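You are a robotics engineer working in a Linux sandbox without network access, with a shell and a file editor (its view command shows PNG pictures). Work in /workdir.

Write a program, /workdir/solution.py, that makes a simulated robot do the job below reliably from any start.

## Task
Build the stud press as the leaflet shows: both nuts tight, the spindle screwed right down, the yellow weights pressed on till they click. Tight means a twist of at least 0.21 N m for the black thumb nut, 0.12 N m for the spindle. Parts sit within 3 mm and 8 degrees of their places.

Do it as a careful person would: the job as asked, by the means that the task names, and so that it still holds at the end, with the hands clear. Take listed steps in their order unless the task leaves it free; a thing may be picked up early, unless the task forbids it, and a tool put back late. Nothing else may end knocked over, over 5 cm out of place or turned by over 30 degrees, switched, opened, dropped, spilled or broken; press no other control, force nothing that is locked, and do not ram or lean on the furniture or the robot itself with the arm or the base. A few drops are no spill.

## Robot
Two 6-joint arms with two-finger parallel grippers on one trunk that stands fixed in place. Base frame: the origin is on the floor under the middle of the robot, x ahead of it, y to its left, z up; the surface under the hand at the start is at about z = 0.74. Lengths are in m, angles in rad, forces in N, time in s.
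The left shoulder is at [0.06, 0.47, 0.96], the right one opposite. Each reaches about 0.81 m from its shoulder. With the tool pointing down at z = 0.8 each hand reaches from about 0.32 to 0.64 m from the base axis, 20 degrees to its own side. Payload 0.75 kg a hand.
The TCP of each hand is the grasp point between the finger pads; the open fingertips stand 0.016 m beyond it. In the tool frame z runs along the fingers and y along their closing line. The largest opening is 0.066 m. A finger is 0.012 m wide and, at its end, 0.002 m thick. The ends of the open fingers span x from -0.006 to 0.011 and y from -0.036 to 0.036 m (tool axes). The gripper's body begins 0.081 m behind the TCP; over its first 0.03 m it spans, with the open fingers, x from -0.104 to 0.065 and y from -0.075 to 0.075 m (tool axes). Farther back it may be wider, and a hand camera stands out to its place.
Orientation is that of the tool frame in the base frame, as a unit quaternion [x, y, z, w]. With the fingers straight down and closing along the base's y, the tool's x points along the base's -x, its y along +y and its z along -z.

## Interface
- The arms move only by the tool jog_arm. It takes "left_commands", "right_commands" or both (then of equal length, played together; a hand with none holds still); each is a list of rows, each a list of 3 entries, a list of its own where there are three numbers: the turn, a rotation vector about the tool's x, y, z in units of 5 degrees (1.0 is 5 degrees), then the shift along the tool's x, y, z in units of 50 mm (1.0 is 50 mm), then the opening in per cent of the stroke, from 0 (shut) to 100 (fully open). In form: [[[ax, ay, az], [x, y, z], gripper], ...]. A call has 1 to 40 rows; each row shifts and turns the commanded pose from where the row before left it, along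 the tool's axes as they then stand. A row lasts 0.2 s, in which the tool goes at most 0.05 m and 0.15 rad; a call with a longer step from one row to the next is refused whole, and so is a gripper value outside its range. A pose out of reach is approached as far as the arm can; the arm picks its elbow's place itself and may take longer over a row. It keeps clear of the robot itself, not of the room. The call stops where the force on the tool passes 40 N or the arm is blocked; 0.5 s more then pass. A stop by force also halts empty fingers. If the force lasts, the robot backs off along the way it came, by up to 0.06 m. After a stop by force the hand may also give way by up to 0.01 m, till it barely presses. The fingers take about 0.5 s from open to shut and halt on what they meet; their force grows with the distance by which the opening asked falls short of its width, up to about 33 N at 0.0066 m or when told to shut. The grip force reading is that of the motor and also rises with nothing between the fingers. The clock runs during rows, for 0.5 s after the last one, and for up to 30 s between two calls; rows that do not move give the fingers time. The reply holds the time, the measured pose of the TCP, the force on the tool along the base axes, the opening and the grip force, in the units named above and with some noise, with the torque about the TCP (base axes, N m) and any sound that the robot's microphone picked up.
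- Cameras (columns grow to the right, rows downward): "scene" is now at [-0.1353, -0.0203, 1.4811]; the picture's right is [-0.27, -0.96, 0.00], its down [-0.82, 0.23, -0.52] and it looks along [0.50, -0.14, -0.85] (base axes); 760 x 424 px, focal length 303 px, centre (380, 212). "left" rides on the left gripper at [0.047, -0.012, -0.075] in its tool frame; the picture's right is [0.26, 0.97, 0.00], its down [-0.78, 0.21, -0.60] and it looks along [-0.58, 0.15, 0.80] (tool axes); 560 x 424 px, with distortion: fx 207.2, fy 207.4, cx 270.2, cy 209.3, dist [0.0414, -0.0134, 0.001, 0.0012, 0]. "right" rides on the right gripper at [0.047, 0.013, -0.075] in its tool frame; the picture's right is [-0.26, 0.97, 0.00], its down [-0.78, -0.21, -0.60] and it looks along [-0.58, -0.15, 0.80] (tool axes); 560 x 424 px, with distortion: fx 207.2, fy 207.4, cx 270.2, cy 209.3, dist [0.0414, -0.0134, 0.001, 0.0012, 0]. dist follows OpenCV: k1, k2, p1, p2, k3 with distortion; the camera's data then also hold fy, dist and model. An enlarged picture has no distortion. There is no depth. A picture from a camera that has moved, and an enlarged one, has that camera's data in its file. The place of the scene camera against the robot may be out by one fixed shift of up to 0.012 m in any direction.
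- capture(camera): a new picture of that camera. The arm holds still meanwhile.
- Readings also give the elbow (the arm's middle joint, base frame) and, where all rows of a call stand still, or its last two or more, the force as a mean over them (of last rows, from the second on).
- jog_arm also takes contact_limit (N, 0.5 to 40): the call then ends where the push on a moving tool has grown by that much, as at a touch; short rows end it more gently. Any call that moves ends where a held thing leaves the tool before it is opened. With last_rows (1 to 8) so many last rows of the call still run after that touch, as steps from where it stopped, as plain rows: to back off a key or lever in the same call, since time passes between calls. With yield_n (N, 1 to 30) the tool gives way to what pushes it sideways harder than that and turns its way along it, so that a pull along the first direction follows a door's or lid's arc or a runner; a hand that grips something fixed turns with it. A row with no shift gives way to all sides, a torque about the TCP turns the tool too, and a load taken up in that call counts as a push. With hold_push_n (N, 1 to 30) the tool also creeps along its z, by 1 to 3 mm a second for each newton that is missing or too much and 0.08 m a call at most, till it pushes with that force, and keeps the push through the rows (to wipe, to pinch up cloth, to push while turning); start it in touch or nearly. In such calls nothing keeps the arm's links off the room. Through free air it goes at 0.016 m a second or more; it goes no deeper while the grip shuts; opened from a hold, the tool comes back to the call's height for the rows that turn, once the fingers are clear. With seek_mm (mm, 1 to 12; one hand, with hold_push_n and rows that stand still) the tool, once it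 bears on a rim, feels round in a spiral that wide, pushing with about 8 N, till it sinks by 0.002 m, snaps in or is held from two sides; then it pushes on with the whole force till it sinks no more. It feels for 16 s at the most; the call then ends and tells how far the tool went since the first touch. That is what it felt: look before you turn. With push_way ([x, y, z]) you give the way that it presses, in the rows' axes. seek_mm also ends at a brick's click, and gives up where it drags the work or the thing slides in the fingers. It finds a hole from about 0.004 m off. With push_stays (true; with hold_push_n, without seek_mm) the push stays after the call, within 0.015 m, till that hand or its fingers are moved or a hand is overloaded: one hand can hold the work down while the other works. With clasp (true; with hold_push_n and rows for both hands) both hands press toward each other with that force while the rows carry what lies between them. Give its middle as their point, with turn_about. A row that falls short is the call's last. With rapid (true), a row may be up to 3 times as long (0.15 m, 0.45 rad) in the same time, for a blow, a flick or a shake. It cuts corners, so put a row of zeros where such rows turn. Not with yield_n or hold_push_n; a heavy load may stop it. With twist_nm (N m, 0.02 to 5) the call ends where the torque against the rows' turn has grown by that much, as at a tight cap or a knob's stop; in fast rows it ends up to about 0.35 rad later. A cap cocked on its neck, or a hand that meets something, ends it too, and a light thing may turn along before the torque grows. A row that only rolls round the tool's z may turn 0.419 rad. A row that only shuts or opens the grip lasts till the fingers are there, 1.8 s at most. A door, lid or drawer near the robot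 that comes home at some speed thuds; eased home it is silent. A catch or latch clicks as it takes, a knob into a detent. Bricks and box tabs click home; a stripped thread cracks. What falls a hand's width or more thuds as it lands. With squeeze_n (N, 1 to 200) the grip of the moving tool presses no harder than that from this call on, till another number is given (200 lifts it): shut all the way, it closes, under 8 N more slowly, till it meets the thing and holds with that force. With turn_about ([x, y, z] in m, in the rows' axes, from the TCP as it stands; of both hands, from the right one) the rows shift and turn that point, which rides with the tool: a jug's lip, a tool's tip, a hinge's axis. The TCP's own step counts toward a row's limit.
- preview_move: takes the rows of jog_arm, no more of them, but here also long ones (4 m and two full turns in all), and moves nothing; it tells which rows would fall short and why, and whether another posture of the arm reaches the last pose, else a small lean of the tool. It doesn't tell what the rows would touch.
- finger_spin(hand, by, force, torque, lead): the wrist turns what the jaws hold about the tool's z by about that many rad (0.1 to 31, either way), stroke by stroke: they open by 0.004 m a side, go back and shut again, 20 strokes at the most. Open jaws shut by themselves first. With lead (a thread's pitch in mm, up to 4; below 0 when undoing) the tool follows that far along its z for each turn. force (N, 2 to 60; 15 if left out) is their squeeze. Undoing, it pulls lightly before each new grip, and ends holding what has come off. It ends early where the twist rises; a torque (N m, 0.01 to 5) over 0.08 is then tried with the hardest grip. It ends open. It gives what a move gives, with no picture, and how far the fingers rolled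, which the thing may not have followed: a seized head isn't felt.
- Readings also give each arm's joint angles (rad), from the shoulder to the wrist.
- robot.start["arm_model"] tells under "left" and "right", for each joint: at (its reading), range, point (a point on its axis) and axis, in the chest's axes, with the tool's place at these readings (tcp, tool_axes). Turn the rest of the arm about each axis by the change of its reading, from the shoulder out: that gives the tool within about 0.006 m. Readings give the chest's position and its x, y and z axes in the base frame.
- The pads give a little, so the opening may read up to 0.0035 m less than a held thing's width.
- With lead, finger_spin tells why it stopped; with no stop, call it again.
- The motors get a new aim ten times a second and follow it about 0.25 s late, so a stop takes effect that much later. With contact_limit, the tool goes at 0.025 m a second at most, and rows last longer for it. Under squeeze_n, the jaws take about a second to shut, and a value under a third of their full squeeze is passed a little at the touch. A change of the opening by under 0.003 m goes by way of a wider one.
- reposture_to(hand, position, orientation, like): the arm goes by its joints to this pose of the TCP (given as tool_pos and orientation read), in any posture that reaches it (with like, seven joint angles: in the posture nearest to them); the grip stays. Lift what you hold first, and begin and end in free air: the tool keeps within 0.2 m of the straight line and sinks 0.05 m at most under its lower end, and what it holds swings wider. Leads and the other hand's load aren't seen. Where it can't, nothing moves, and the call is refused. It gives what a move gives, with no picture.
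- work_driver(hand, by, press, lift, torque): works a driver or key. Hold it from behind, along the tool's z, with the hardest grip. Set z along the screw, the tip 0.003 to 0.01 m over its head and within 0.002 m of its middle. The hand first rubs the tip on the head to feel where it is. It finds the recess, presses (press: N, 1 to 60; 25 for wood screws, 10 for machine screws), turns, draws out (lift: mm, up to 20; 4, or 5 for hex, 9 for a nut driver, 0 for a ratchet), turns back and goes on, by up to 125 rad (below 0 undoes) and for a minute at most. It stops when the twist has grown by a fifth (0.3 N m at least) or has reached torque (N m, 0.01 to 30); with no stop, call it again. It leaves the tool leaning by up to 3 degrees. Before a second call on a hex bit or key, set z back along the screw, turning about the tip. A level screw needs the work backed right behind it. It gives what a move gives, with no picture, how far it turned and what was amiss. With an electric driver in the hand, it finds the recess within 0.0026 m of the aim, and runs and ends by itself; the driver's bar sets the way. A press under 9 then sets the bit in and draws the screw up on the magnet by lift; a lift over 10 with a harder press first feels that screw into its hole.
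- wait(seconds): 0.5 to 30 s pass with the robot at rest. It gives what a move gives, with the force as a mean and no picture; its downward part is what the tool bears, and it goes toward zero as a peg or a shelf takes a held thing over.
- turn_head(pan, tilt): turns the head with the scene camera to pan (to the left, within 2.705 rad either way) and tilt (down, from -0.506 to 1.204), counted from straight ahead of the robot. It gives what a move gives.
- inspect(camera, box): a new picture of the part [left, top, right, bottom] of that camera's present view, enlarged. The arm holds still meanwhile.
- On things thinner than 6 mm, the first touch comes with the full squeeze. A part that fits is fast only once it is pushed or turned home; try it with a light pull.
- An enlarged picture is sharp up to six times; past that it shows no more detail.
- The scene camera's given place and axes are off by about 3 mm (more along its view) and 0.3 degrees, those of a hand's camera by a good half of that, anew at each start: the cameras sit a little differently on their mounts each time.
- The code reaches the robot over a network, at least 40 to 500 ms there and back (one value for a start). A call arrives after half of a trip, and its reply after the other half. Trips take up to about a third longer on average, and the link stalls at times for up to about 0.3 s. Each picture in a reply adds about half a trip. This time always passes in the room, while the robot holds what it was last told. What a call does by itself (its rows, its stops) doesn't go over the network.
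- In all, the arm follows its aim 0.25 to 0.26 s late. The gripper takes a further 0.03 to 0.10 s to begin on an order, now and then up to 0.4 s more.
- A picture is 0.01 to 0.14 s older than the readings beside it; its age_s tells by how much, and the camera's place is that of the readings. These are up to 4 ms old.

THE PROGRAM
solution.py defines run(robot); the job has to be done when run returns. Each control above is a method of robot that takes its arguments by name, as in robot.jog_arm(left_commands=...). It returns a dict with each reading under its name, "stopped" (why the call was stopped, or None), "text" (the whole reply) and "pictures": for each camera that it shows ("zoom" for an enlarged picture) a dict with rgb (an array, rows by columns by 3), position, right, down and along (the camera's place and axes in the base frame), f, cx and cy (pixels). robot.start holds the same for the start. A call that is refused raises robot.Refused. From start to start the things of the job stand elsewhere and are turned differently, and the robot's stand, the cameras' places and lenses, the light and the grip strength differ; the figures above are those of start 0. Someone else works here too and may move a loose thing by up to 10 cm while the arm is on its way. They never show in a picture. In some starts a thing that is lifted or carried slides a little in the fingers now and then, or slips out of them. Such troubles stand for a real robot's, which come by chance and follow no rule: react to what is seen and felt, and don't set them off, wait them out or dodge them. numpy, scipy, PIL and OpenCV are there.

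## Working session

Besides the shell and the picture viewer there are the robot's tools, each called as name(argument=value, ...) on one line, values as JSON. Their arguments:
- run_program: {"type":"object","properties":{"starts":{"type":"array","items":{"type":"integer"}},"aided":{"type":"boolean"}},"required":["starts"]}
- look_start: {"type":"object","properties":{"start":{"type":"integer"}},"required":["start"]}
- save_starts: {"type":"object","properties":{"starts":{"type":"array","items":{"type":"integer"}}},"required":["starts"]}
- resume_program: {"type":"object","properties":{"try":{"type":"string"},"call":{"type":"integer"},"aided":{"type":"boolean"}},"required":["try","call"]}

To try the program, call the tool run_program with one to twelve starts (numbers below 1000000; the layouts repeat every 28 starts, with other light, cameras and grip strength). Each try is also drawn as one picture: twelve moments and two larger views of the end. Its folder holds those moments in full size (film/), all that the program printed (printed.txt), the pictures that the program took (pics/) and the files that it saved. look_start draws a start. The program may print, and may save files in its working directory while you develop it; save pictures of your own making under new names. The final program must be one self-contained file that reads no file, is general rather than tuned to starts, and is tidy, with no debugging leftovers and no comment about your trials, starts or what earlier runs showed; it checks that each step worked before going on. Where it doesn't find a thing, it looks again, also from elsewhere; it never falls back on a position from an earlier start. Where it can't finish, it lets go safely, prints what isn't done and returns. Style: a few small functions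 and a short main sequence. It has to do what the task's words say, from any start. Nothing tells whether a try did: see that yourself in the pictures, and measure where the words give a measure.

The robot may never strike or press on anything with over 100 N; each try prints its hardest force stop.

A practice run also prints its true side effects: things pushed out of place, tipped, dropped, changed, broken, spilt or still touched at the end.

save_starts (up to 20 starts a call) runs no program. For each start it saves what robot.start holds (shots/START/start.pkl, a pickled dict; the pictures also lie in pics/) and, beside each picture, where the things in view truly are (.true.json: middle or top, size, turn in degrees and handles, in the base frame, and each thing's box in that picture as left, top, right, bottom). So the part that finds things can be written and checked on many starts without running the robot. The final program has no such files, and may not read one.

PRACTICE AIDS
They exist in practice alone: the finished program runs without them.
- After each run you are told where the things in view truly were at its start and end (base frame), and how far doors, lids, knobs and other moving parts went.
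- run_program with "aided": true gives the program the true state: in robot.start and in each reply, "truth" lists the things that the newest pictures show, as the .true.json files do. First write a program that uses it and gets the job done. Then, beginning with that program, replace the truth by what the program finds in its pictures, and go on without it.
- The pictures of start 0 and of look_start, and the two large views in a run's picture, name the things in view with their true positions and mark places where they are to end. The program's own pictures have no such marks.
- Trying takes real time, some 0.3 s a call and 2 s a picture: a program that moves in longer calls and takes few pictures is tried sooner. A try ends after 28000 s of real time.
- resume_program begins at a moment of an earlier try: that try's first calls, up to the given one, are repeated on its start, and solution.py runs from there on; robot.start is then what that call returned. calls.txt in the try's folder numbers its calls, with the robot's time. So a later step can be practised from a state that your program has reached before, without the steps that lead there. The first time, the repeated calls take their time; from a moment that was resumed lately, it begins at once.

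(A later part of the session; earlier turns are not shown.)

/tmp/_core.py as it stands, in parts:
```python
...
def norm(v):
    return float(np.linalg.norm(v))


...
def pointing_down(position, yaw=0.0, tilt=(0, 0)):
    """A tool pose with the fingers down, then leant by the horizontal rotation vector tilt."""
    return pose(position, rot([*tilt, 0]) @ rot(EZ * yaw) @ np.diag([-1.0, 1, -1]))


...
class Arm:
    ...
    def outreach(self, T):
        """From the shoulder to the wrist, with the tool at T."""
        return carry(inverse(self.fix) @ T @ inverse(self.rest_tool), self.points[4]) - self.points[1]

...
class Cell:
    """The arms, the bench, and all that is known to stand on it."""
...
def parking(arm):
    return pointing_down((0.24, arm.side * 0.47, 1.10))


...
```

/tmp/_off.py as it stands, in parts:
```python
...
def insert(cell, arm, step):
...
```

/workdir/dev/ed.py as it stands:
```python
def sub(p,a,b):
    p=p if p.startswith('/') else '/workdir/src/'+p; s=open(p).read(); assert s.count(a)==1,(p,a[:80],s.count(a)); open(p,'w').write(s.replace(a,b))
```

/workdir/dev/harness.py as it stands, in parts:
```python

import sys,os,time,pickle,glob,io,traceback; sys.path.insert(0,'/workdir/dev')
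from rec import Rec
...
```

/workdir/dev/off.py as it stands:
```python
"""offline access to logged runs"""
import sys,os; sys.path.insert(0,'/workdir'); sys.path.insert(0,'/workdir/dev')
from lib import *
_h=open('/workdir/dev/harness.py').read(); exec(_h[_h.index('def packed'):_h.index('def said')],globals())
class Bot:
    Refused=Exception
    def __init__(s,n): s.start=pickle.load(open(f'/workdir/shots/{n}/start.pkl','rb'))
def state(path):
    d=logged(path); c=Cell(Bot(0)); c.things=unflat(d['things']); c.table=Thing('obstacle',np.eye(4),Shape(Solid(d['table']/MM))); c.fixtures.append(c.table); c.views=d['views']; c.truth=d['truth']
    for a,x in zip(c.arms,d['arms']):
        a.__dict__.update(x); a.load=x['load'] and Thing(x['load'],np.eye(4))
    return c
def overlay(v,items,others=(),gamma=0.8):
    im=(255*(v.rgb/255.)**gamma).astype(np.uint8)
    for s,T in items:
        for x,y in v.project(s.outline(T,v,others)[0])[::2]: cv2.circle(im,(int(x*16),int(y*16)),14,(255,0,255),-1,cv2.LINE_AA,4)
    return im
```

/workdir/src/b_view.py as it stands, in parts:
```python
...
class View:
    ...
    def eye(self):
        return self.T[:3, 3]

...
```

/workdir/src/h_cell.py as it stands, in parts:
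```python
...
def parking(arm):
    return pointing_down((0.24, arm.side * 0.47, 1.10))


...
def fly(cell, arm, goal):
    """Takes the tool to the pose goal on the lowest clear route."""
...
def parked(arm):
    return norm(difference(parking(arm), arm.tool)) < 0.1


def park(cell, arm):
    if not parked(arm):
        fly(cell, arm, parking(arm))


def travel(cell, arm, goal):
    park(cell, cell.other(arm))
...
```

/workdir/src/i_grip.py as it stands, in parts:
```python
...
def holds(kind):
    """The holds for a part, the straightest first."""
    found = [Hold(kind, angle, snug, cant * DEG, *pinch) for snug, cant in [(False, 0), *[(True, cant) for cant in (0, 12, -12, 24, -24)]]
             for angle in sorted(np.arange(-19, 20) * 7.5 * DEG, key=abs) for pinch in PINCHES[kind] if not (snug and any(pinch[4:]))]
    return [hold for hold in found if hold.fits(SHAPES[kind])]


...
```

run_program(starts=[28,33,35,37,39,29,31,36])

```text
start 28: the program ran to its end; ended at 1776 s after 1213 calls; force stops 0; side effects: none; picture: runs/040_start28/film.png
truly, at the start (base frame, m): press bed middle [0.5, -0.135, 0.817], turned -175.0 degrees; black anvil die middle [0.564, 0.163, 0.783], turned -85.0 degrees; white fence bar middle [0.684, -0.202, 0.748], turned -10.0 degrees; ram plate middle [0.334, 0.203, 0.746], turned 82.0 degrees; steel punch die middle [0.499, 0.249, 0.751], turned -85.0 degrees; blue cross bar middle [0.414, 0.139, 0.748], turned 95.0 degrees; red rubber spring middle [0.584, -0.332, 0.762], turned -172.0 degrees; brass guide bush middle [0.32, -0.074, 0.748], turned -71.0 degrees; thick washer middle [0.358, -0.263, 0.755], turned -99.0 degrees; red rubber spring middle [0.432, -0.424, 0.762], turned 6.0 degrees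; brass guide bush middle [0.626, -0.268, 0.748], turned 83.0 degrees; thick washer middle [0.413, -0.271, 0.755], turned -99.0 degrees; black thumb nut middle [0.302, -0.147, 0.747], turned 155.0 degrees; black thumb nut middle [0.48, -0.29, 0.747], turned 124.0 degrees; spindle middle [0.505, 0.35, 0.751], turned -57.0 degrees; yellow fly weight middle [0.509, -0.379, 0.753], turned -164.0 degrees
truly, at the end (base frame, m): press bed middle [0.345, 0.004, 0.817], turned 124.0 degrees; black anvil die middle [0.351, 0.007, 0.763], turned -132.0 degrees; white fence bar middle [0.313, -0.016, 0.77], turned 124.0 degrees; ram plate middle [0.35, 0.008, 0.818], turned 124.0 degrees; steel punch die middle [0.35, 0.008, 0.819], turned -136.0 degrees; blue cross bar middle [0.351, 0.007, 0.87], turned 124.0 degrees; red rubber spring middle [0.382, -0.04, 0.784], turned -130.0 degrees; red rubber spring middle [0.318, 0.056, 0.784], turned -48.0 degrees; brass guide bush middle [0.382, -0.041, 0.815], turned 102.0 degrees; thick washer middle [0.382, -0.04, 0.878], turned -101.0 degrees; black thumb nut middle [0.318, 0.056, 0.887], turned -146.0 degrees; black thumb nut middle [0.382, -0.041, 0.887], turned 48.0 degrees; spindle middle [0.351, 0.007, 0.886], turned -51.0 degrees; yellow fly weight middle [0.381, -0.03, 0.929], turned 146.0 degrees; yellow fly weight middle [0.32, 0.044, 0.929], turned -159.0 degrees; neck section middle [0.35, -0.54, 0.75], turned -60.0 degrees
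The press is built.

start 33: the program ran to its end; ended at 2317 s after 1319 calls; force stops 0; side effects: none; picture: runs/040_start33/film.png
truly, at the start (base frame, m): press bed middle [0.338, -0.121, 0.817], turned -106.0 degrees; black anvil die middle [0.424, 0.052, 0.783], turned -107.0 degrees; white fence bar middle [0.416, -0.312, 0.748], turned 46.0 degrees; ram plate middle [0.24, 0.199, 0.746], turned -48.0 degrees; steel punch die middle [0.475, 0.016, 0.751], turned -123.0 degrees; blue cross bar middle [0.46, -0.132, 0.748], turned -93.0 degrees; red rubber spring middle [0.392, -0.385, 0.762], turned -152.0 degrees; brass guide bush middle [0.51, -0.313, 0.748], turned 132.0 degrees; thick washer middle [0.255, -0.444, 0.755], turned -95.0 degrees; red rubber spring middle [0.59, -0.217, 0.762], turned -139.0 degrees; brass guide bush middle [0.308, -0.383, 0.748], turned -161.0 degrees; thick washer middle [0.31, -0.449, 0.755], turned -95.0 degrees; black thumb nut middle [0.24, -0.254, 0.747], turned -162.0 degrees; black thumb nut middle [0.315, -0.282, 0.747], turned 32.0 degrees; yellow fly weight middle [0.388, -0.521, 0.753], turned -106.0 degrees; yellow fly weight middle [0.648, -0.412, 0.753], turned -88.0 degrees
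truly, at the end (base frame, m): press bed middle [0.291, -0.016, 0.817], turned -86.0 degrees; black anvil die middle [0.285, -0.017, 0.763], turned -144.0 degrees; white fence bar middle [0.328, -0.014, 0.77], turned 94.0 degrees; ram plate middle [0.285, -0.016, 0.818], turned 94.0 degrees; steel punch die middle [0.285, -0.017, 0.819], turned -113.0 degrees; blue cross bar middle [0.284, -0.016, 0.87], turned -86.0 degrees; red rubber spring middle [0.289, -0.074, 0.784], turned -118.0 degrees; brass guide bush middle [0.281, 0.041, 0.815], turned 155.0 degrees; thick washer middle [0.288, -0.074, 0.878], turned -87.0 degrees; red rubber spring middle [0.282, 0.042, 0.784], turned -2.0 degrees; brass guide bush middle [0.288, -0.074, 0.815], turned -159.0 degrees; thick washer middle [0.281, 0.041, 0.878], turned -131.0 degrees; black thumb nut middle [0.289, -0.074, 0.887], turned 169.0 degrees; black thumb nut middle [0.281, 0.041, 0.887], turned -36.0 degrees; spindle middle [0.284, -0.016, 0.886], turned 98.0 degrees; yellow fly weight middle [0.277, 0.032, 0.929], turned -173.0 degrees
That didn't work: the bed doesn't come within reach
That didn't work: the bush slipped out of the fingers
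That didn't work: the spindle slipped out of the fingers
The press is built.

start 35: the program ran to its end; ended at 1829 s after 1152 calls; force stops 0; side effects: none; picture: runs/040_start35/film.png
truly, at the start (base frame, m): press bed middle [0.436, -0.108, 0.817], turned -109.0 degrees; black anvil die middle [0.51, 0.08, 0.783], turned -90.0 degrees; white fence bar middle [0.297, 0.058, 0.748], turned -170.0 degrees; ram plate middle [0.295, 0.241, 0.746], turned 42.0 degrees; steel punch die middle [0.446, 0.092, 0.765], turned 14.0 degrees; blue cross bar middle [0.396, 0.091, 0.748], turned 90.0 degrees; red rubber spring middle [0.286, -0.458, 0.762], turned 14.0 degrees; brass guide bush middle [0.269, -0.154, 0.748], turned -143.0 degrees; thick washer middle [0.257, -0.328, 0.755], turned -99.0 degrees; red rubber spring middle [0.565, -0.178, 0.762], turned -73.0 degrees; brass guide bush middle [0.633, -0.304, 0.748], turned -124.0 degrees; thick washer middle [0.312, -0.337, 0.755], turned -99.0 degrees; black thumb nut middle [0.517, -0.285, 0.747], turned 29.0 degrees; black thumb nut middle [0.41, -0.281, 0.747], turned -56.0 degrees; spindle middle [0.521, 0.301, 0.751], turned -3.0 degrees; yellow fly weight middle [0.489, -0.494, 0.753], turned -97.0 degrees
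truly, at the end (base frame, m): press bed middle [0.338, -0.001, 0.817], turned -44.0 degrees; black anvil die middle [0.334, -0.006, 0.763], turned -120.0 degrees; white fence bar middle [0.365, 0.026, 0.77], turned 136.0 degrees; ram plate middle [0.334, -0.004, 0.818], turned -44.0 degrees; steel punch die middle [0.334, -0.004, 0.819], turned -30.0 degrees; blue cross bar middle [0.334, -0.006, 0.87], turned -44.0 degrees; red rubber spring middle [0.375, -0.046, 0.784], turned -91.0 degrees; brass guide bush middle [0.375, -0.045, 0.815], turned -172.0 degrees; thick washer middle [0.375, -0.046, 0.878], turned -120.0 degrees; red rubber spring middle [0.292, 0.035, 0.784], turned -13.0 degrees; brass guide bush middle [0.292, 0.035, 0.815], turned -124.0 degrees; thick washer middle [0.293, 0.036, 0.878], turned -150.0 degrees; black thumb nut middle [0.293, 0.036, 0.887], turned -4.0 degrees; black thumb nut middle [0.375, -0.046, 0.887], turned -73.0 degrees; spindle middle [0.334, -0.006, 0.887], turned -52.0 degrees; yellow fly weight middle [0.305, 0.032, 0.93], turned -166.0 degrees
The press is built.

start 37: the program ran to its end; ended at 1873 s after 1228 calls; force stops 0; side effects: none; picture: runs/040_start37/film.png
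truly, at the start (base frame, m): press bed middle [0.5, 0.026, 0.817], turned 85.0 degrees; black anvil die middle [0.543, 0.206, 0.783], turned -91.0 degrees; white fence bar middle [0.33, -0.056, 0.748], turned -118.0 degrees; ram plate middle [0.339, 0.377, 0.746], turned -37.0 degrees; steel punch die middle [0.457, 0.271, 0.765], turned 107.0 degrees; blue cross bar middle [0.351, 0.092, 0.748], turned -35.0 degrees; red rubber spring middle [0.471, 0.189, 0.762], turned 98.0 degrees; brass guide bush middle [0.522, -0.39, 0.748], turned -104.0 degrees; thick washer middle [0.416, -0.314, 0.755], turned -78.0 degrees; red rubber spring middle [0.362, -0.177, 0.762], turned -131.0 degrees; brass guide bush middle [0.35, -0.393, 0.748], turned 127.0 degrees; thick washer middle [0.471, -0.302, 0.755], turned -78.0 degrees; black thumb nut middle [0.425, -0.13, 0.747], turned 19.0 degrees; black thumb nut middle [0.488, -0.146, 0.747], turned -118.0 degrees; spindle middle [0.466, 0.4, 0.751], turned -106.0 degrees; yellow fly weight middle [0.586, -0.252, 0.753], turned -83.0 degrees
truly, at the end (base frame, m): press bed middle [0.31, 0.001, 0.817], turned 86.0 degrees; black anvil die middle [0.316, 0.0, 0.763], turned -109.0 degrees; white fence bar middle [0.271, 0.003, 0.77], turned -94.0 degrees; ram plate middle [0.316, 0.0, 0.818], turned 86.0 degrees; steel punch die middle [0.316, 0.0, 0.819], turned 88.0 degrees; blue cross bar middle [0.317, 0.001, 0.87], turned -94.0 degrees; red rubber spring middle [0.311, -0.057, 0.784], turned 59.0 degrees; red rubber spring middle [0.319, 0.058, 0.784], turned -105.0 degrees; black thumb nut middle [0.32, 0.058, 0.887], turned 42.0 degrees; black thumb nut middle [0.312, -0.057, 0.887], turned -138.0 degrees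; spindle middle [0.317, 0.001, 0.886], turned 88.0 degrees; yellow fly weight middle [0.318, 0.049, 0.929], turned 7.0 degrees; yellow fly weight middle [0.315, -0.047, 0.929], turned -164.0 degrees; neck section middle [0.35, -0.49, 0.75], turned -60.0 degrees; hip section middle [0.36, -0.61, 0.758], turned -90.0 degrees; rib section middle [0.46, -0.48, 0.754], turned -110.0 degrees
That didn't work: the nut isn't where it was
The press is built.

start 39: the program ran to its end; ended at 2536 s after 1470 calls; force stops 0; side effects: none; picture: runs/040_start39/film.png
truly, at the start (base frame, m): press bed middle [0.568, -0.11, 0.817], turned 174.0 degrees; black anvil die middle [0.535, 0.121, 0.783], turned -96.0 degrees; white fence bar middle [0.305, 0.159, 0.748], turned 78.0 degrees; ram plate middle [0.373, 0.112, 0.746], turned -102.0 degrees; steel punch die middle [0.319, 0.255, 0.765], turned 168.0 degrees; blue cross bar middle [0.444, 0.162, 0.748], turned 91.0 degrees; red rubber spring middle [0.619, -0.23, 0.762], turned -149.0 degrees; brass guide bush middle [0.371, -0.091, 0.748], turned 8.0 degrees; thick washer middle [0.329, -0.215, 0.755], turned -77.0 degrees; red rubber spring middle [0.53, -0.394, 0.762], turned -35.0 degrees; brass guide bush middle [0.552, -0.229, 0.748], turned 85.0 degrees; thick washer middle [0.383, -0.203, 0.755], turned -77.0 degrees; black thumb nut middle [0.373, -0.032, 0.747], turned -9.0 degrees; black thumb nut middle [0.429, -0.359, 0.747], turned -16.0 degrees; spindle middle [0.565, 0.344, 0.751], turned 91.0 degrees; yellow fly weight middle [0.494, -0.32, 0.753], turned -116.0 degrees
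truly, at the end (base frame, m): press bed middle [0.313, -0.003, 0.817], turned 98.0 degrees; black anvil die middle [0.32, -0.002, 0.763], turned -81.0 degrees; white fence bar middle [0.276, -0.009, 0.77], turned 99.0 degrees; ram plate middle [0.32, -0.003, 0.818], turned 99.0 degrees; steel punch die middle [0.32, -0.002, 0.819], turned 162.0 degrees; blue cross bar middle [0.32, -0.002, 0.87], turned 99.0 degrees; red rubber spring middle [0.328, -0.059, 0.784], turned -126.0 degrees; brass guide bush middle [0.311, 0.055, 0.815], turned -84.0 degrees; thick washer middle [0.31, 0.055, 0.878], turned -6.0 degrees; red rubber spring middle [0.311, 0.056, 0.784], turned -96.0 degrees; brass guide bush middle [0.328, -0.06, 0.815], turned 78.0 degrees; thick washer middle [0.328, -0.06, 0.878], turned -51.0 degrees; black thumb nut middle [0.311, 0.055, 0.887], turned 41.0 degrees; black thumb nut middle [0.328, -0.059, 0.887], turned -54.0 degrees; spindle middle [0.32, -0.002, 0.886], turned -98.0 degrees; yellow fly weight middle [0.313, -0.05, 0.929], turned -35.0 degrees
That didn't work: the bush slipped out of the fingers
That didn't work: the bush slipped out of the fingers
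That didn't work: the spindle isn't to be seen in its place
The press is built.

start 29: the program ran to its end; ended at 1162 s after 691 calls; force stops 0; side effects: none; picture: runs/040_start29/film.png
truly, at the start (base frame, m): press bed middle [0.468, 0.15, 0.817], turned -88.0 degrees; black anvil die middle [0.463, 0.297, 0.783], turned -101.0 degrees; white fence bar middle [0.314, -0.113, 0.748], turned 131.0 degrees; ram plate middle [0.297, 0.326, 0.746], turned -108.0 degrees; steel punch die middle [0.332, 0.162, 0.765], turned 101.0 degrees; blue cross bar middle [0.38, 0.353, 0.748], turned -90.0 degrees; red rubber spring middle [0.461, -0.055, 0.762], turned -107.0 degrees; brass guide bush middle [0.56, 0.006, 0.748], turned 32.0 degrees; thick washer middle [0.256, -0.196, 0.755], turned -109.0 degrees; red rubber spring middle [0.507, 0.01, 0.762], turned -41.0 degrees; brass guide bush middle [0.363, 0.072, 0.748], turned -84.0 degrees; thick washer middle [0.309, -0.215, 0.755], turned -109.0 degrees; black thumb nut middle [0.338, -0.004, 0.747], turned 139.0 degrees; black thumb nut middle [0.394, -0.133, 0.747], turned 116.0 degrees; spindle middle [0.526, 0.487, 0.751], turned -94.0 degrees; yellow fly weight middle [0.423, -0.241, 0.753], turned -159.0 degrees
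truly, at the end (base frame, m): press bed middle [0.271, 0.002, 0.817], turned -83.0 degrees; black anvil die middle [0.265, 0.001, 0.763], turned -68.0 degrees; white fence bar middle [0.309, 0.005, 0.77], turned -84.0 degrees; ram plate middle [0.266, 0.001, 0.818], turned -83.0 degrees; steel punch die middle [0.266, 0.001, 0.819], turned 27.0 degrees; blue cross bar middle [0.265, 0.002, 0.87], turned -83.0 degrees; red rubber spring middle [0.259, 0.059, 0.784], turned 20.0 degrees; thick washer middle [0.272, -0.056, 0.878], turned -72.0 degrees; red rubber spring middle [0.271, -0.056, 0.784], turned -125.0 degrees; thick washer middle [0.258, 0.059, 0.878], turned -60.0 degrees; black thumb nut middle [0.439, 0.198, 0.747], turned 138.0 degrees; black thumb nut middle [0.394, -0.133, 0.747], turned 116.0 degrees; spindle middle [0.526, 0.487, 0.751], turned -94.0 degrees; yellow fly weight middle [0.423, -0.241, 0.753], turned -159.0 degrees; yellow fly weight middle [0.449, -0.144, 0.753], turned -146.0 degrees; die block middle [0.479, 0.376, 0.761], turned -101.0 degrees
That didn't work: the punch slipped out of the fingers
That didn't work: the right hand can't reach there
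The right hand is in trouble: the right hand can't reach there
That didn't work: the right hand can't reach there
The right hand is in trouble: the right hand can't reach there
That didn't work: the right hand can't reach there
The right hand is in trouble: the right hand can't reach there
That didn't work: the right hand can't reach there
The right hand is in trouble: the right hand can't reach there
That didn't work: the right hand can't reach there
The right hand is in trouble: the right hand can't reach there
That didn't work: the right hand can't reach there
The right hand is in trouble: the right hand can't reach there
That didn't work: the right hand can't reach there
The right hand is in trouble: the right hand can't reach there
That didn't work: the right hand can't reach there
The right hand is in trouble: the right hand can't reach there
That didn't work: the right hand can't reach there
solution.py:718: RuntimeWarning: invalid value encountered in sqrt
  excess = norm(out[:2]) - np.sqrt((0.975 * self.span) ** 2 - out[2] ** 2)
The right hand is in trouble: cannot convert float NaN to integer
The right hand is in trouble: the right hand can't reach there
That didn't work: the right hand can't reach there
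The right hand is in trouble: cannot convert float NaN to integer
The right hand is in trouble: the right hand can't reach there
Not done: nut, nut, spindle, weight, weight

start 31: the program ran to its end; ended at 1678 s after 1173 calls; force stops 0; side effects: none; picture: runs/040_start31/film.png
truly, at the start (base frame, m): press bed middle [0.462, 0.0, 0.817], turned -84.0 degrees; black anvil die middle [0.504, 0.168, 0.783], turned -91.0 degrees; white fence bar middle [0.322, -0.002, 0.748], turned -88.0 degrees; ram plate middle [0.283, 0.206, 0.746], turned -104.0 degrees; steel punch die middle [0.265, 0.133, 0.777], turned 74.0 degrees; blue cross bar middle [0.396, 0.241, 0.748], turned -91.0 degrees; red rubber spring middle [0.334, -0.258, 0.762], turned 153.0 degrees; brass guide bush middle [0.472, -0.303, 0.748], turned -131.0 degrees; thick washer middle [0.278, -0.399, 0.755], turned -56.0 degrees; red rubber spring middle [0.474, -0.138, 0.762], turned -35.0 degrees; brass guide bush middle [0.401, -0.182, 0.748], turned -93.0 degrees; thick washer middle [0.324, -0.368, 0.755], turned -56.0 degrees; black thumb nut middle [0.347, -0.09, 0.747], turned 51.0 degrees; black thumb nut middle [0.262, -0.187, 0.747], turned -178.0 degrees; spindle middle [0.424, 0.35, 0.751], turned -175.0 degrees; yellow fly weight middle [0.565, -0.304, 0.753], turned 114.0 degrees
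truly, at the end (base frame, m): press bed middle [0.349, 0.012, 0.817], turned -49.0 degrees; black anvil die middle [0.345, 0.008, 0.763], turned -109.0 degrees; white fence bar middle [0.378, 0.037, 0.77], turned -49.0 degrees; ram plate middle [0.345, 0.009, 0.818], turned 130.0 degrees; steel punch die middle [0.345, 0.008, 0.819], turned 56.0 degrees; blue cross bar middle [0.345, 0.008, 0.87], turned -49.0 degrees; red rubber spring middle [0.382, -0.035, 0.784], turned 163.0 degrees; brass guide bush middle [0.382, -0.036, 0.815], turned -151.0 degrees; red rubber spring middle [0.307, 0.053, 0.784], turned -10.0 degrees; thick washer middle [0.381, -0.036, 0.878], turned -109.0 degrees; black thumb nut middle [0.307, 0.052, 0.887], turned 56.0 degrees; black thumb nut middle [0.382, -0.036, 0.887], turned 144.0 degrees; spindle middle [0.345, 0.008, 0.887], turned -47.0 degrees; yellow fly weight middle [0.312, 0.044, 0.929], turned 142.0 degrees; yellow fly weight middle [0.377, -0.027, 0.929], turned 122.0 degrees; neck section middle [0.3, -0.54, 0.75], turned -60.0 degrees
The press is built.

start 36: the program ran to its end; ended at 2012 s after 1257 calls; force stops 0; side effects: none; picture: runs/040_start36/film.png
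truly, at the start (base frame, m): press bed middle [0.422, -0.034, 0.817], turned -71.0 degrees; black anvil die middle [0.578, 0.053, 0.783], turned -89.0 degrees; white fence bar middle [0.501, -0.28, 0.748], turned 108.0 degrees; ram plate middle [0.341, 0.204, 0.746], turned -94.0 degrees; steel punch die middle [0.445, 0.314, 0.765], turned 166.0 degrees; blue cross bar middle [0.443, 0.156, 0.748], turned 113.0 degrees; red rubber spring middle [0.56, -0.256, 0.762], turned -37.0 degrees; brass guide bush middle [0.655, -0.247, 0.748], turned -36.0 degrees; thick washer middle [0.332, -0.34, 0.755], turned -90.0 degrees; red rubber spring middle [0.544, -0.092, 0.762], turned -180.0 degrees; brass guide bush middle [0.398, -0.411, 0.748], turned -97.0 degrees; thick washer middle [0.388, -0.34, 0.755], turned -90.0 degrees; black thumb nut middle [0.405, -0.219, 0.747], turned -125.0 degrees; black thumb nut middle [0.461, -0.203, 0.747], turned 78.0 degrees; spindle middle [0.57, 0.291, 0.751], turned -68.0 degrees; yellow fly weight middle [0.45, -0.412, 0.753], turned 41.0 degrees
truly, at the end (base frame, m): press bed middle [0.355, 0.007, 0.817], turned -48.0 degrees; black anvil die middle [0.351, 0.003, 0.763], turned 178.0 degrees; white fence bar middle [0.383, 0.032, 0.77], turned 132.0 degrees; ram plate middle [0.349, 0.003, 0.818], turned -48.0 degrees; steel punch die middle [0.349, 0.004, 0.819], turned 148.0 degrees; blue cross bar middle [0.351, 0.003, 0.87], turned 132.0 degrees; red rubber spring middle [0.39, -0.04, 0.784], turned -10.0 degrees; brass guide bush middle [0.389, -0.04, 0.815], turned -54.0 degrees; thick washer middle [0.389, -0.04, 0.878], turned -136.0 degrees; red rubber spring middle [0.311, 0.046, 0.784], turned 162.0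 degrees; brass guide bush middle [0.311, 0.046, 0.815], turned 30.0 degrees; thick washer middle [0.311, 0.046, 0.878], turned 27.0 degrees; black thumb nut middle [0.389, -0.04, 0.887], turned -149.0 degrees; black thumb nut middle [0.311, 0.046, 0.887], turned 83.0 degrees; spindle middle [0.351, 0.003, 0.887], turned 136.0 degrees; yellow fly weight middle [0.386, -0.03, 0.929], turned 4.0 degrees
That didn't work: the fence slipped out of the fingers
That didn't work: the spring isn't where it was
That didn't work: the weight slipped out of the fingers
That didn't work: the weight slipped out of the fingers
The press is built.
```

```bash
cd /workdir
ls runs/040_start29 runs/040_start29/film; ls runs/040_start29/pics | wc -l; tail -75 runs/040_start29/calls.txt | cut -c1-220
```

```text
runs/040_start29:
calls.txt
film
film.png
pics
printed.txt
solution.py

runs/040_start29/film:
00_0s.png
01_20s.png
02_68s.png
03_161s.png
04_199s.png
05_249s.png
06_357s.png
07_445s.png
08_560s.png
09_712s.png
10_1007s.png
11_1162s.png
458
617 1073.5 s capture
618 1074.0 s inspect
619 1076.0 s jog_arm
620 1076.2 s capture
621 1076.8 s inspect
622 1077.9 s jog_arm
623 1079.1 s jog_arm
624 1080.3 s jog_arm
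625 1080.6 s capture
626 1081.0 s inspect
627 1082.7 s jog_arm
628 1087.4 s jog_arm
629 1087.7 s capture
630 1088.2 s inspect
631 1088.6 s inspect
632 1089.9 s jog_arm
633 1090.8 s jog_arm
634 1091.9 s jog_arm
635 1092.9 s jog_arm
636 1093.9 s jog_arm
637 1094.9 s jog_arm
638 1096.2 s jog_arm
639 1097.4 s jog_arm
640 1098.4 s jog_arm
641 1100.3 s jog_arm
642 1100.5 s capture
643 1101.1 s inspect
644 1106.5 s jog_arm
645 1107.5 s jog_arm
646 1108.7 s jog_arm
647 1109.7 s jog_arm
648 1111.7 s jog_arm
649 1112.7 s jog_arm
650 1113.7 s jog_arm
651 1114.9 s jog_arm
652 1115.8 s jog_arm
653 1117.8 s jog_arm
654 1118.8 s jog_arm
655 1120.0 s jog_arm
656 1121.1 s jog_arm
657 1122.1 s jog_arm
658 1123.9 s jog_arm
659 1124.8 s jog_arm
660 1125.8 s jog_arm
661 1126.8 s jog_arm
662 1127.8 s jog_arm
663 1129.6 s jog_arm
664 1130.6 s jog_arm
665 1131.6 s jog_arm
666 1132.6 s jog_arm
667 1133.6 s jog_arm
668 1135.4 s jog_arm
669 1136.4 s jog_arm
670 1137.4 s jog_arm
671 1138.5 s jog_arm
672 1139.6 s jog_arm
673 1141.5 s jog_arm
674 1142.5 s jog_arm
675 1143.5 s jog_arm
676 1144.4 s jog_arm
677 1145.4 s jog_arm
678 1147.4 s jog_arm
679 1148.4 s jog_arm
680 1149.4 s jog_arm
681 1150.3 s jog_arm
682 1151.3 s jog_arm
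683 1153.7 s jog_arm
684 1154.7 s jog_arm
685 1155.8 s jog_arm
686 1156.8 s jog_arm
687 1157.7 s jog_arm
688 1158.7 s jog_arm
689 1159.7 s jog_arm
690 1160.7 s jog_arm
691 1161.6 s jog_arm
```

View /workdir/runs/040_start29/film.png

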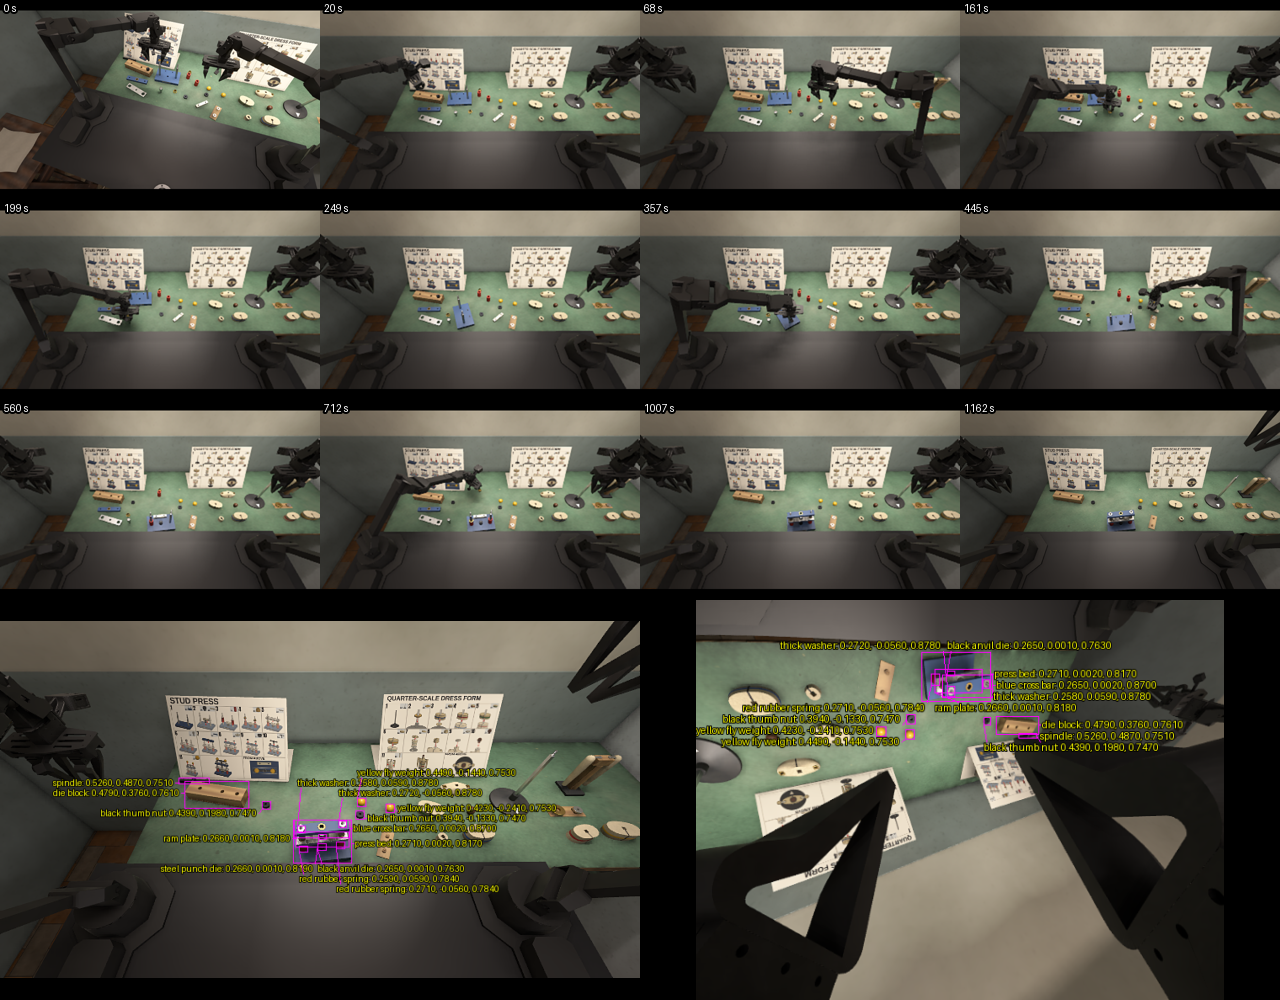

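```bash
cd /workdir; cat > dev/t_park.py <<'E'
from off import *
import glob
vals=[]
c=Cell(Bot(0))
for p in sorted(glob.glob('runs/03[3-9]_*/s*.pkl')):
    d=pickle.load(open(p,'rb'))
    for a,x in zip(c.arms,d['arms']):
        a.fix=x['fix']; vals.append((norm(a.outreach(parking(a))[:2]),a.name,p))
vals.sort(); print(len(vals)); print(*vals[:6],sep='\n'); print(np.percentile([v[0] for v in vals],[1,10,50,90,99]).round(4).tolist())
E
./py dev/t_park.py 2>&1 | tail; cat src/j_bed.py; ls runs/040_start29/pics | tail -4
```

```text
1196
(0.17541468364385515, 'right', 'runs/033_start12/s1081_end.pkl')
(0.1755216193270849, 'left', 'runs/039_start27/s0333_trouble.pkl')
(0.1755543709440794, 'left', 'runs/034_start21/s1287_trouble.pkl')
(0.1755543709440794, 'left', 'runs/034_start21/s1300_survey.pkl')
(0.17630255856824611, 'left', 'runs/034_start21/s1583_trouble.pkl')
(0.17630255856824611, 'left', 'runs/034_start21/s1596_end.pkl')
[0.1768, 0.1795, 0.1804, 0.1818, 0.1834]


# ---------------------------------------------------------------- drawing the bed within reach

LEVER = 0.36
PULLS = np.vstack([ring(length, 45) for length in np.arange(0.015, 0.2, 0.015)])


def towed(posts, lead, goals):
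    """Where both posts end when one is drawn straight to each goal and the other trails it."""
    length, pull = 2 * POST * MM, goals - posts[lead]
    way, start = np.arctan2(pull[:, 1], pull[:, 0]), np.arctan2(*(posts[lead] - posts[1 - lead])[1::-1])
    end = way + 2 * np.arctan(np.tan(wrapped(start - way) / 2) * np.exp(-np.linalg.norm(pull, axis=1) / length))
    trailing = goals - length * np.column_stack([np.cos(end), np.sin(end), 0 * end])
    return np.stack([goals, trailing][::1 - 2 * lead], 1)


def bed_at(posts):
    return upright(*posts.mean(0), np.arctan2(*(posts[1] - posts[0])[1::-1]))


def posts_of(T):
    return carry(T, np.outer(SIDES, EX * POST * MM))


def softly(excesses):
    return np.logaddexp(0, np.array(excesses) / (2 * MM)).sum(0) * 2 * MM


def trespass(cell, posts):
    """By how much beds with these posts are over the bench's edge or too near to what stays in its place."""
    middle, along = posts.mean(-2), unit(posts[:, 1] - posts[:, 0])
    low, high = SHAPES["bed"].low, SHAPES["bed"].high
    rim = np.stack([middle + along * x + np.cross(EZ, along) * y
                    for x in np.linspace(low[0], high[0], 5) for y in np.linspace(low[1], high[1], 3)], 1)
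    near = [0.025 - thing.shape.distances(carry(inverse(thing.T), rim.reshape(-1, 3))).reshape(rim.shape[:2]).min(1)
            for thing in cell.all("block") + cell.all("rest")]
    return softly([-0.006 - inset(cell.table, rim).min(1), 0.215 - rim[..., 0].min(1), *near])


def overreach(cell, posts):
    """By how much beds with these posts are out of the arms' reach."""
    left, right = (reach_of(arm, np.concatenate([posts, posts.mean(1, keepdims=True)], 1)).T for arm in cell.arms)
    return softly([*(np.minimum(left, right)[:2] - 0.545), left[2] - 0.548, *(0.3 * (right - [[0.585], [0.585], [0.55]]))])


def misplacement(cell, posts):
    return (overreach(cell, posts[None]) + trespass(cell, posts[None]))[0]


def pull_reach(arm, post, pulls):
    """How far the wrist must reach for these pulls; infinite where their lines pass too far from the weak shoulder joint."""
    lever = abs(np.cross(post - arm.points[1], unit(pulls))[..., 2])
    return np.where(lever < LEVER, np.maximum(reach_of(arm, post), reach_of(arm, post + pulls)) - 0.2 * lever, np.inf)


def tows(cell, posts, count):
    """Some differing tows that bring the bed nearer: the effort, the post that leads, and where both posts end."""
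    found, parts = [], np.array([thing.middle for thing in cell.loose]).reshape(-1, 3)
    for lead in (0, 1):
        backing = PULLS @ unit(posts[1 - lead] - posts[lead])
        reach = np.min([pull_reach(arm, posts[lead], PULLS) for arm in cell.arms], 0)
        able = (reach < 0.61) & (backing < 0.6 * np.linalg.norm(PULLS, axis=1))
        if able.any():
            ends = towed(posts, lead, posts[lead] + PULLS[able])
            met = np.linalg.norm(ends.mean(1)[:, None] - parts, axis=-1) < 0.1
            efforts = (3 * MM + 0.02 * np.linalg.norm(PULLS[able], axis=1) + 0.15 * backing[able].clip(0)
                       + 0.2 * (reach[able] - 0.54).clip(0) + 1.5 * MM * met.sum(1))
            merits = 1 - efforts - overreach(cell, ends) - 5 * trespass(cell, ends)
            found += [(efforts[k], lead, ends[k]) for k in peaks(merits, ends[:, lead], 0.025, count)]
    return found


def prospect(cell, posts, depth):
    """The least that is left of the misplacement after up to depth tows, with their effort."""
    left = misplacement(cell, posts)
    further = tows(cell, posts, 2) if depth and left > 4 * MM else []
    return min([left] + [effort + trespass(cell, end[None])[0] + prospect(cell, end, depth - 1) for effort, _, end in further])


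def tow_grip(cell, lead, swept, ignore):
    """The arm, its poses at the start and the end of a tow with the fingers closing along the pull, and its way up."""
    bed, start = cell.bed, cell.bed.T
    points = [posts_of(there.T)[lead] for there in swept]
    way = np.arctan2(*(points[-1] - points[0])[1::-1])

    def poses(option):
        _, askew, height, angle, side = option
        return [upright(*point[:2], BENCH + height, way + askew + side * np.pi / 2) @ pointing_down((0, 0, 0), tilt=(0, angle))
                @ inverse(PINCH) for point in points]

    def cost_of(option, limit):
        arm, askew, height, angle, _ = option
        cost = (askew / (8 * DEG)) ** 2 + (angle / (40 * DEG)) ** 2 + height / 0.05
        for k in (0, 7, 2, 4):
            bed.T, T = swept[k].T, poses(option)[k]
            if cost < limit:
                cost += strain(cell, arm, T, 0.05, EZ * (0.175 - height), ignore, limit - cost)
        bed.T = start
        return cost

    arms = [arm for arm in cell.arms if pull_reach(arm, points[0], points[-1] - points[0]) < 1]
    angles = np.array([0, 15, -15, 30, -30, 42, -42, 52, -52]) * DEG
    found = easiest(itertools.product(arms, np.array([0, 18, -18]) * DEG, (0.085, 0.06), angles, SIDES), cost_of)[1]
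    return found and (found[0], poses(found)[0], poses(found)[-1], 0.175 - found[2])


def haul(arm, end):
    """Drags what the hand grips straight to end, aiming ahead by as much as the soft arm trails."""
    way, lag, q, stuck = unit((end[:3, 3] - arm.tool[:3, 3]) * (1, 1, 0)), np.zeros(3), arm.q, 0
    while stuck < 4 and arm.gap > 8 * MM:
        left = (end[:3, 3] - arm.tool[:3, 3]) @ way
        aim = arm.drawn_in(pose(end[:3, 3] - way * max(left - 0.016, 0) + lag + EZ * 0.01, end[:3, :3]))
        path = arm.line(aim, q, 0.007)
        if left < 3 * MM or not path or not arm.follow(path, still=1, free=False):
            return
        lag, q = (aim[:3, 3] - arm.tool[:3, 3]) * (1, 1, 0), path[-1]
        lag = unit(lag) * min(norm(lag), 0.055)
        stuck = stuck + 1 if (end[:3, 3] - arm.tool[:3, 3]) @ way > left - 2 * MM else 0


def tow(cell, arm, start, end, rise):
    """Grips a post and draws it until the tool is at end."""
    arm.opening, grip = 0.05, inverse(cell.bed.T) @ start
    travel(cell, arm, raised(start, rise))
    expect(cell, arm, cell.bed, spreads(3, 0, 0, 2))
    arm.move(cell.bed.T @ grip, stride=0.015, still=1)
    arm.settle(cell.bed.T @ grip, 1.5, 3, 2, 3)
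    arm.grip(0)
    arm.stand(2)
    cell.bed.doubted = True
    haul(arm, end)
    arm.follow([arm.q], free=False)
    arm.grip(0.05)
    arm.withdraw(raised(arm.tool, rise), 0.015)


def blocking(cell, swept):
    """The things that beds at these poses come nearer to than is safe, and than the first of them is."""
    rooms = {thing: [clearance(thing.shape, thing.T, bed.shape, bed.T) for bed in swept] for thing in cell.besides(cell.bed)}
    return [thing for thing, room in rooms.items() if min(room) < min(0.018 if thing.kind in PINCHES else 0.012, room[0] - 1 * MM)]


def best_tow(cell):
    """The best tow that a hand can make, if one helps: the post that leads, and the beds along its way."""
    posts = posts_of(cell.bed.T)
    now = misplacement(cell, posts)
    rated = [(effort + trespass(cell, end[None])[0] + 0.04 * misplacement(cell, end) + prospect(cell, end, 2), lead, end)
             for effort, lead, end in tows(cell, posts, 20) if now > 9 * MM]
    for cost, lead, end in sorted(rated, key=lambda item: item[0]):
        swept = [Thing("bed", bed_at(pair)) for pair in towed(posts, lead, np.linspace(posts[lead] + 1e-6, end[lead], 8))]
        things = blocking(cell, swept)
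        if cost < now + 3 * MM and all(thing.kind in PINCHES for thing in things) and tow_grip(cell, lead, swept, things):
            return lead, swept
    return None


def draw_bed_near(cell):
    """Tows the bed by its posts to where both hands can work on it, after clearing its way."""
    for _ in range(10):
        found = best_tow(cell)
        if not found:
            return
        lead, swept = found
        onward = [Thing("bed", upright(*spot, yaw)) for spot in np.linspace(swept[-1].T[:3, 3], (0.32, 0, BENCH), 3)[1:] for yaw in (0, np.pi / 2)]
        for _ in range(8):
            if blocking(cell, swept):
                shift(cell, blocking(cell, swept), keep_out=2 * swept + onward)
        grip = not blocking(cell, swept) and tow_grip(cell, lead, swept, ())
        if grip:
            tow(cell, *grip)
            survey(cell)
    raise Trouble("the bed doesn't come within reach")
688_right.json
688_right.png
689_zoom.json
689_zoom.png
```

```bash
cd /workdir; python3 - <<'E'
import sys; sys.path.insert(0,'/workdir/dev')
from ed import sub
sub('h_cell.py','''def park(cell, arm):
    if not parked(arm):
        fly(cell, arm, parking(arm))
''','''def park(cell, arm):
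    """Takes the hand out of the way, where the last correction of its pose no longer holds."""
    if not parked(arm):
        fly(cell, arm, parking(arm))
    arm.fix = np.eye(4)
''')
sub('h_cell.py','    return pointing_down((0.24, arm.side * 0.47, 1.10))','    return arm.fix @ pointing_down((0.24, arm.side * 0.47, 1.10))')
sub('e_arm.py','np.sqrt((0.975 * self.span) ** 2 - out[2] ** 2)','np.sqrt(max((0.975 * self.span) ** 2 - out[2] ** 2, 0))')
E
sed -n 110,197p src/b_view.py; cat src/f_calib.py
```

```text
    def point(self, row, column):
        return np.stack([self.CORNER[0] + row * MM, self.CORNER[1] + column * MM, BENCH + 0 * row], -1)

    def cell(self, point):
        return np.round((np.asarray(point)[..., :2] - self.CORNER) / MM).astype(int)

    def window(self, point, reach):
        return tuple(slice(int(np.clip(c - reach / MM, 0, n - 9)), int(np.clip(c + reach / MM, 9, n)))
                     for c, n in zip(self.cell(point), self.CELLS))

    def flatten(self, view, window):
        pixels = view.project(self.point(*np.mgrid[window]))
        mask = sample(cv2.erode(view.green, np.ones((5, 5), np.uint8), borderValue=0), pixels, cv2.INTER_NEAREST)
        mask = (mask & view.shows(pixels)).astype(np.float32)
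        shade = sample(np.log(view.rgb.sum(-1, dtype=np.float32) + 10), pixels)

        def mean(values, sigma):
            return blur(values * mask, sigma) / (blur(mask, sigma) + 1e-6)

        grain = (mean(shade, 0.9) - mean(shade, 3.5)) * mask
        return grain / np.sqrt(mean(grain * grain, 8) + 1e-5), mask

    def matches(self, view, search):
        """Rays of the view (camera axes) and the points of the map that they show."""
        window = self.window(view.eye, min(1.5 * (view.eye[2] - BENCH), 0.36))
        grain, mask = self.flatten(view, window)
        half, wide = self.PATCH, self.PATCH + search
        usable = cv2.blur(mask * self.bare[window], (2 * half + 1,) * 2)[half:-half:12, half:-half:12] > 0.6
        spots = np.argwhere(usable) * 12 + half
        seen, mapped = [], []
        for i, j in spots[::len(spots) // 150 + 1]:
            row, column = i + window[0].start, j + window[1].start
            if min(row, column, self.CELLS[0] - 1 - row, self.CELLS[1] - 1 - column) < wide:
                continue
            fit = cv2.matchTemplate(self.grain[row - wide:row + wide + 1, column - wide:column + wide + 1],
                                    grain[i - half:i + half + 1, j - half:j + half + 1], cv2.TM_CCOEFF_NORMED)
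            _, best, _, (b, a) = cv2.minMaxLoc(fit)
            if best > 0.4 and 0 < min(a, b) and max(a, b) < 2 * search:
                shift = [a + peak_offset(*fit[a - 1:a + 2, b]) - search,
                         b + peak_offset(*fit[a, b - 1:b + 2]) - search, 0]
                seen.append(self.point(row, column))
                mapped.append(seen[-1] + np.array(shift) * MM)
        if len(seen) < 15:
            return None
        seen, mapped = np.array(seen, float), np.array(mapped, float)
        _, agree = cv2.findHomography(seen[:, :2] / MM, mapped[:, :2] / MM, cv2.RANSAC, 1 + search / 40)
        if agree is None or agree.sum() < max(15, 0.3 * len(seen)):
            return None
        agree = agree.ravel() > 0
        return carry(inverse(view.T), seen[agree]), mapped[agree]

    def locate(self, view, searches):
        """Corrects the view's pose by the grain and gives the matches, or None if too few show."""
        for search in searches:
            found = self.matches(view, search)
            if found is None:
                return None
            rays, points = found
            trust = np.r_[[1 / MM] * 3, [4 / DEG] * 3] * (0.5 if search < 10 else 0.005)
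            step = least_squares(
                lambda s: np.r_[(on_bench(nudged(view.T, s), rays) - points)[:, :2].ravel() / MM, s * trust],
                np.zeros(6), x_scale=MM, loss="soft_l1", f_scale=0.4, max_nfev=8).x
            view.T = nudged(view.T, step)
        return found


def stitched(wide, tiles):
    """One view, five times as fine as the wide one, from enlarged pictures of the same camera."""
    spans = [np.array([wide.centre + (corner - tile.centre) * wide.focal / tile.focal
                       for corner in (np.zeros(2), tile.size - 1)]) * 5 for tile in tiles]
    origin = np.min(spans, (0, 1))
    size = tuple((np.max(spans, (0, 1)) - origin).astype(int) + 1)
    view = View(dict(wide.picture, rgb=np.zeros((*size[::-1], 3), np.uint8)))
    view.T, view.focal, view.centre = wide.T, 5 * wide.focal, 5 * wide.centre - origin

    def placed(source, image):
        scale = view.focal / source.focal
        warp = np.column_stack([np.diag(scale), view.centre - scale * source.centre])
        return cv2.warpAffine(image.astype(np.float32), warp, size)

    coarse, total, weights = placed(wide, wide.rgb), 0, 0
    for tile in tiles:
        inside = cv2.distanceTransform(np.pad(np.ones(tile.rgb.shape[:2], np.uint8), 1), cv2.DIST_C, 3)[1:-1, 1:-1]
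        weight, rgb = placed(tile, np.clip(inside - 1, 0, 15))[..., None], placed(tile, tile.rgb)
        total, weights = total + weight * rgb * (weight * coarse).sum((0, 1)) / (weight * rgb).sum((0, 1)), weights + weight
    view.rgb = np.where(weights > 0, total / np.maximum(weights, 1e-6), coarse).clip(0, 255).astype(np.uint8)
    view.bench_tone = wide.bench_tone
    return view


# ---------------------------------------------------------------- calibration

def scene_picture(robot, wide):
    """The bench as the scene camera shows it in enlarged pictures."""
    size, tiles = np.array([152, 85]), []
    top, bottom = wide.project([(0.75, 0, BENCH + 0.03), (0.2, 0, BENCH)])[:, 1]
    for row in np.linspace(top, bottom - size[1], int((bottom - top - 5) / (size[1] - 5)) + 1):
        x = on_bench(wide.T, np.r_[0, (row + size[1] - wide.centre[1]) / wide.focal[1], 1])[0]
        left, right = wide.project([(x + 0.05, 0.6, BENCH), (x + 0.05, -0.56, BENCH)])[:, 0]
        for column in np.linspace(left, right - size[0], int((right - left - 5) / (size[0] - 5)) + 1):
            box = [int(v) for v in np.r_[column, row, (column, row) + size]]
            tiles.append(View(robot.inspect(camera="scene", box=box)["pictures"]["zoom"]))
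    return stitched(wide, tiles)


def calibration_poses(arm):
    """Hand poses high over the bench that differ in place, roll and lean."""
    spots = [(0.33, 0.33, 0.00, 1.0, 0.0, 0.0), (0.43, 0.36, 0.00, -0.9, 0.0, -0.3),
             (0.44, 0.20, 0.02, -1.9, -0.3, -0.1), (0.33, 0.06, 0.00, -1.0, 0.0, 0.0),
             (0.31, 0.13, 0.01, 0.6, 0.35, 0.1), (0.36, 0.24, 0.02, 1.9, 0.0, 0.15)]
    s = arm.side
    return [pointing_down((x, s * y, BENCH + 0.21 + z), s * yaw, (s * a, b)) for x, y, z, yaw, a, b in spots]


def calibrate(arms, wide, shots):
    """Fits the scene camera's pose and each arm's joint offsets and camera mount to the shots."""
    spread = np.r_[[10 * MM] * 3, [0.3 * DEG] * 3,
                   np.tile(np.r_[[1 * DEG] * 3, [3 * DEG] * 3, [1.7 * MM] * 3, [0.17 * DEG] * 3], 2),
                   np.tile(np.r_[[0.2 * MM] * 3, [0.04 * DEG] * 3], len(shots))]
    pairs = [(rays[::len(rays) // 50 + 1], carry(inverse(wide.T), points)[::len(rays) // 50 + 1])
             for _, _, rays, points in shots]

    def arm_terms(x, arm):
        terms = x[6 + 12 * arms.index(arm):]
        return terms[:6], nudged(arm.read_mount, terms[6:12])

    def misses(scaled):
        x, found = scaled * spread, [scaled]
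        scene = nudged(wide.T, x[:6])
        for k, ((arm, q, _, _), (rays, scene_rays)) in enumerate(zip(shots, pairs)):
            offsets, mount = arm_terms(x, arm)
            camera = nudged(arm.chain(q + offsets)[0] @ mount, x[30 + 6 * k:36 + 6 * k])
            found.append((on_bench(camera, rays) - on_bench(scene, scene_rays))[:, :2].ravel() / (0.3 * MM))
        return np.concatenate(found)

    x = least_squares(misses, np.zeros(len(spread)), max_nfev=5, method="trf", x_scale=30.0).x * spread
    wide.T = nudged(wide.T, x[:6])
    for arm in arms:
        arm.offsets, arm.mount = arm_terms(x, arm)
```

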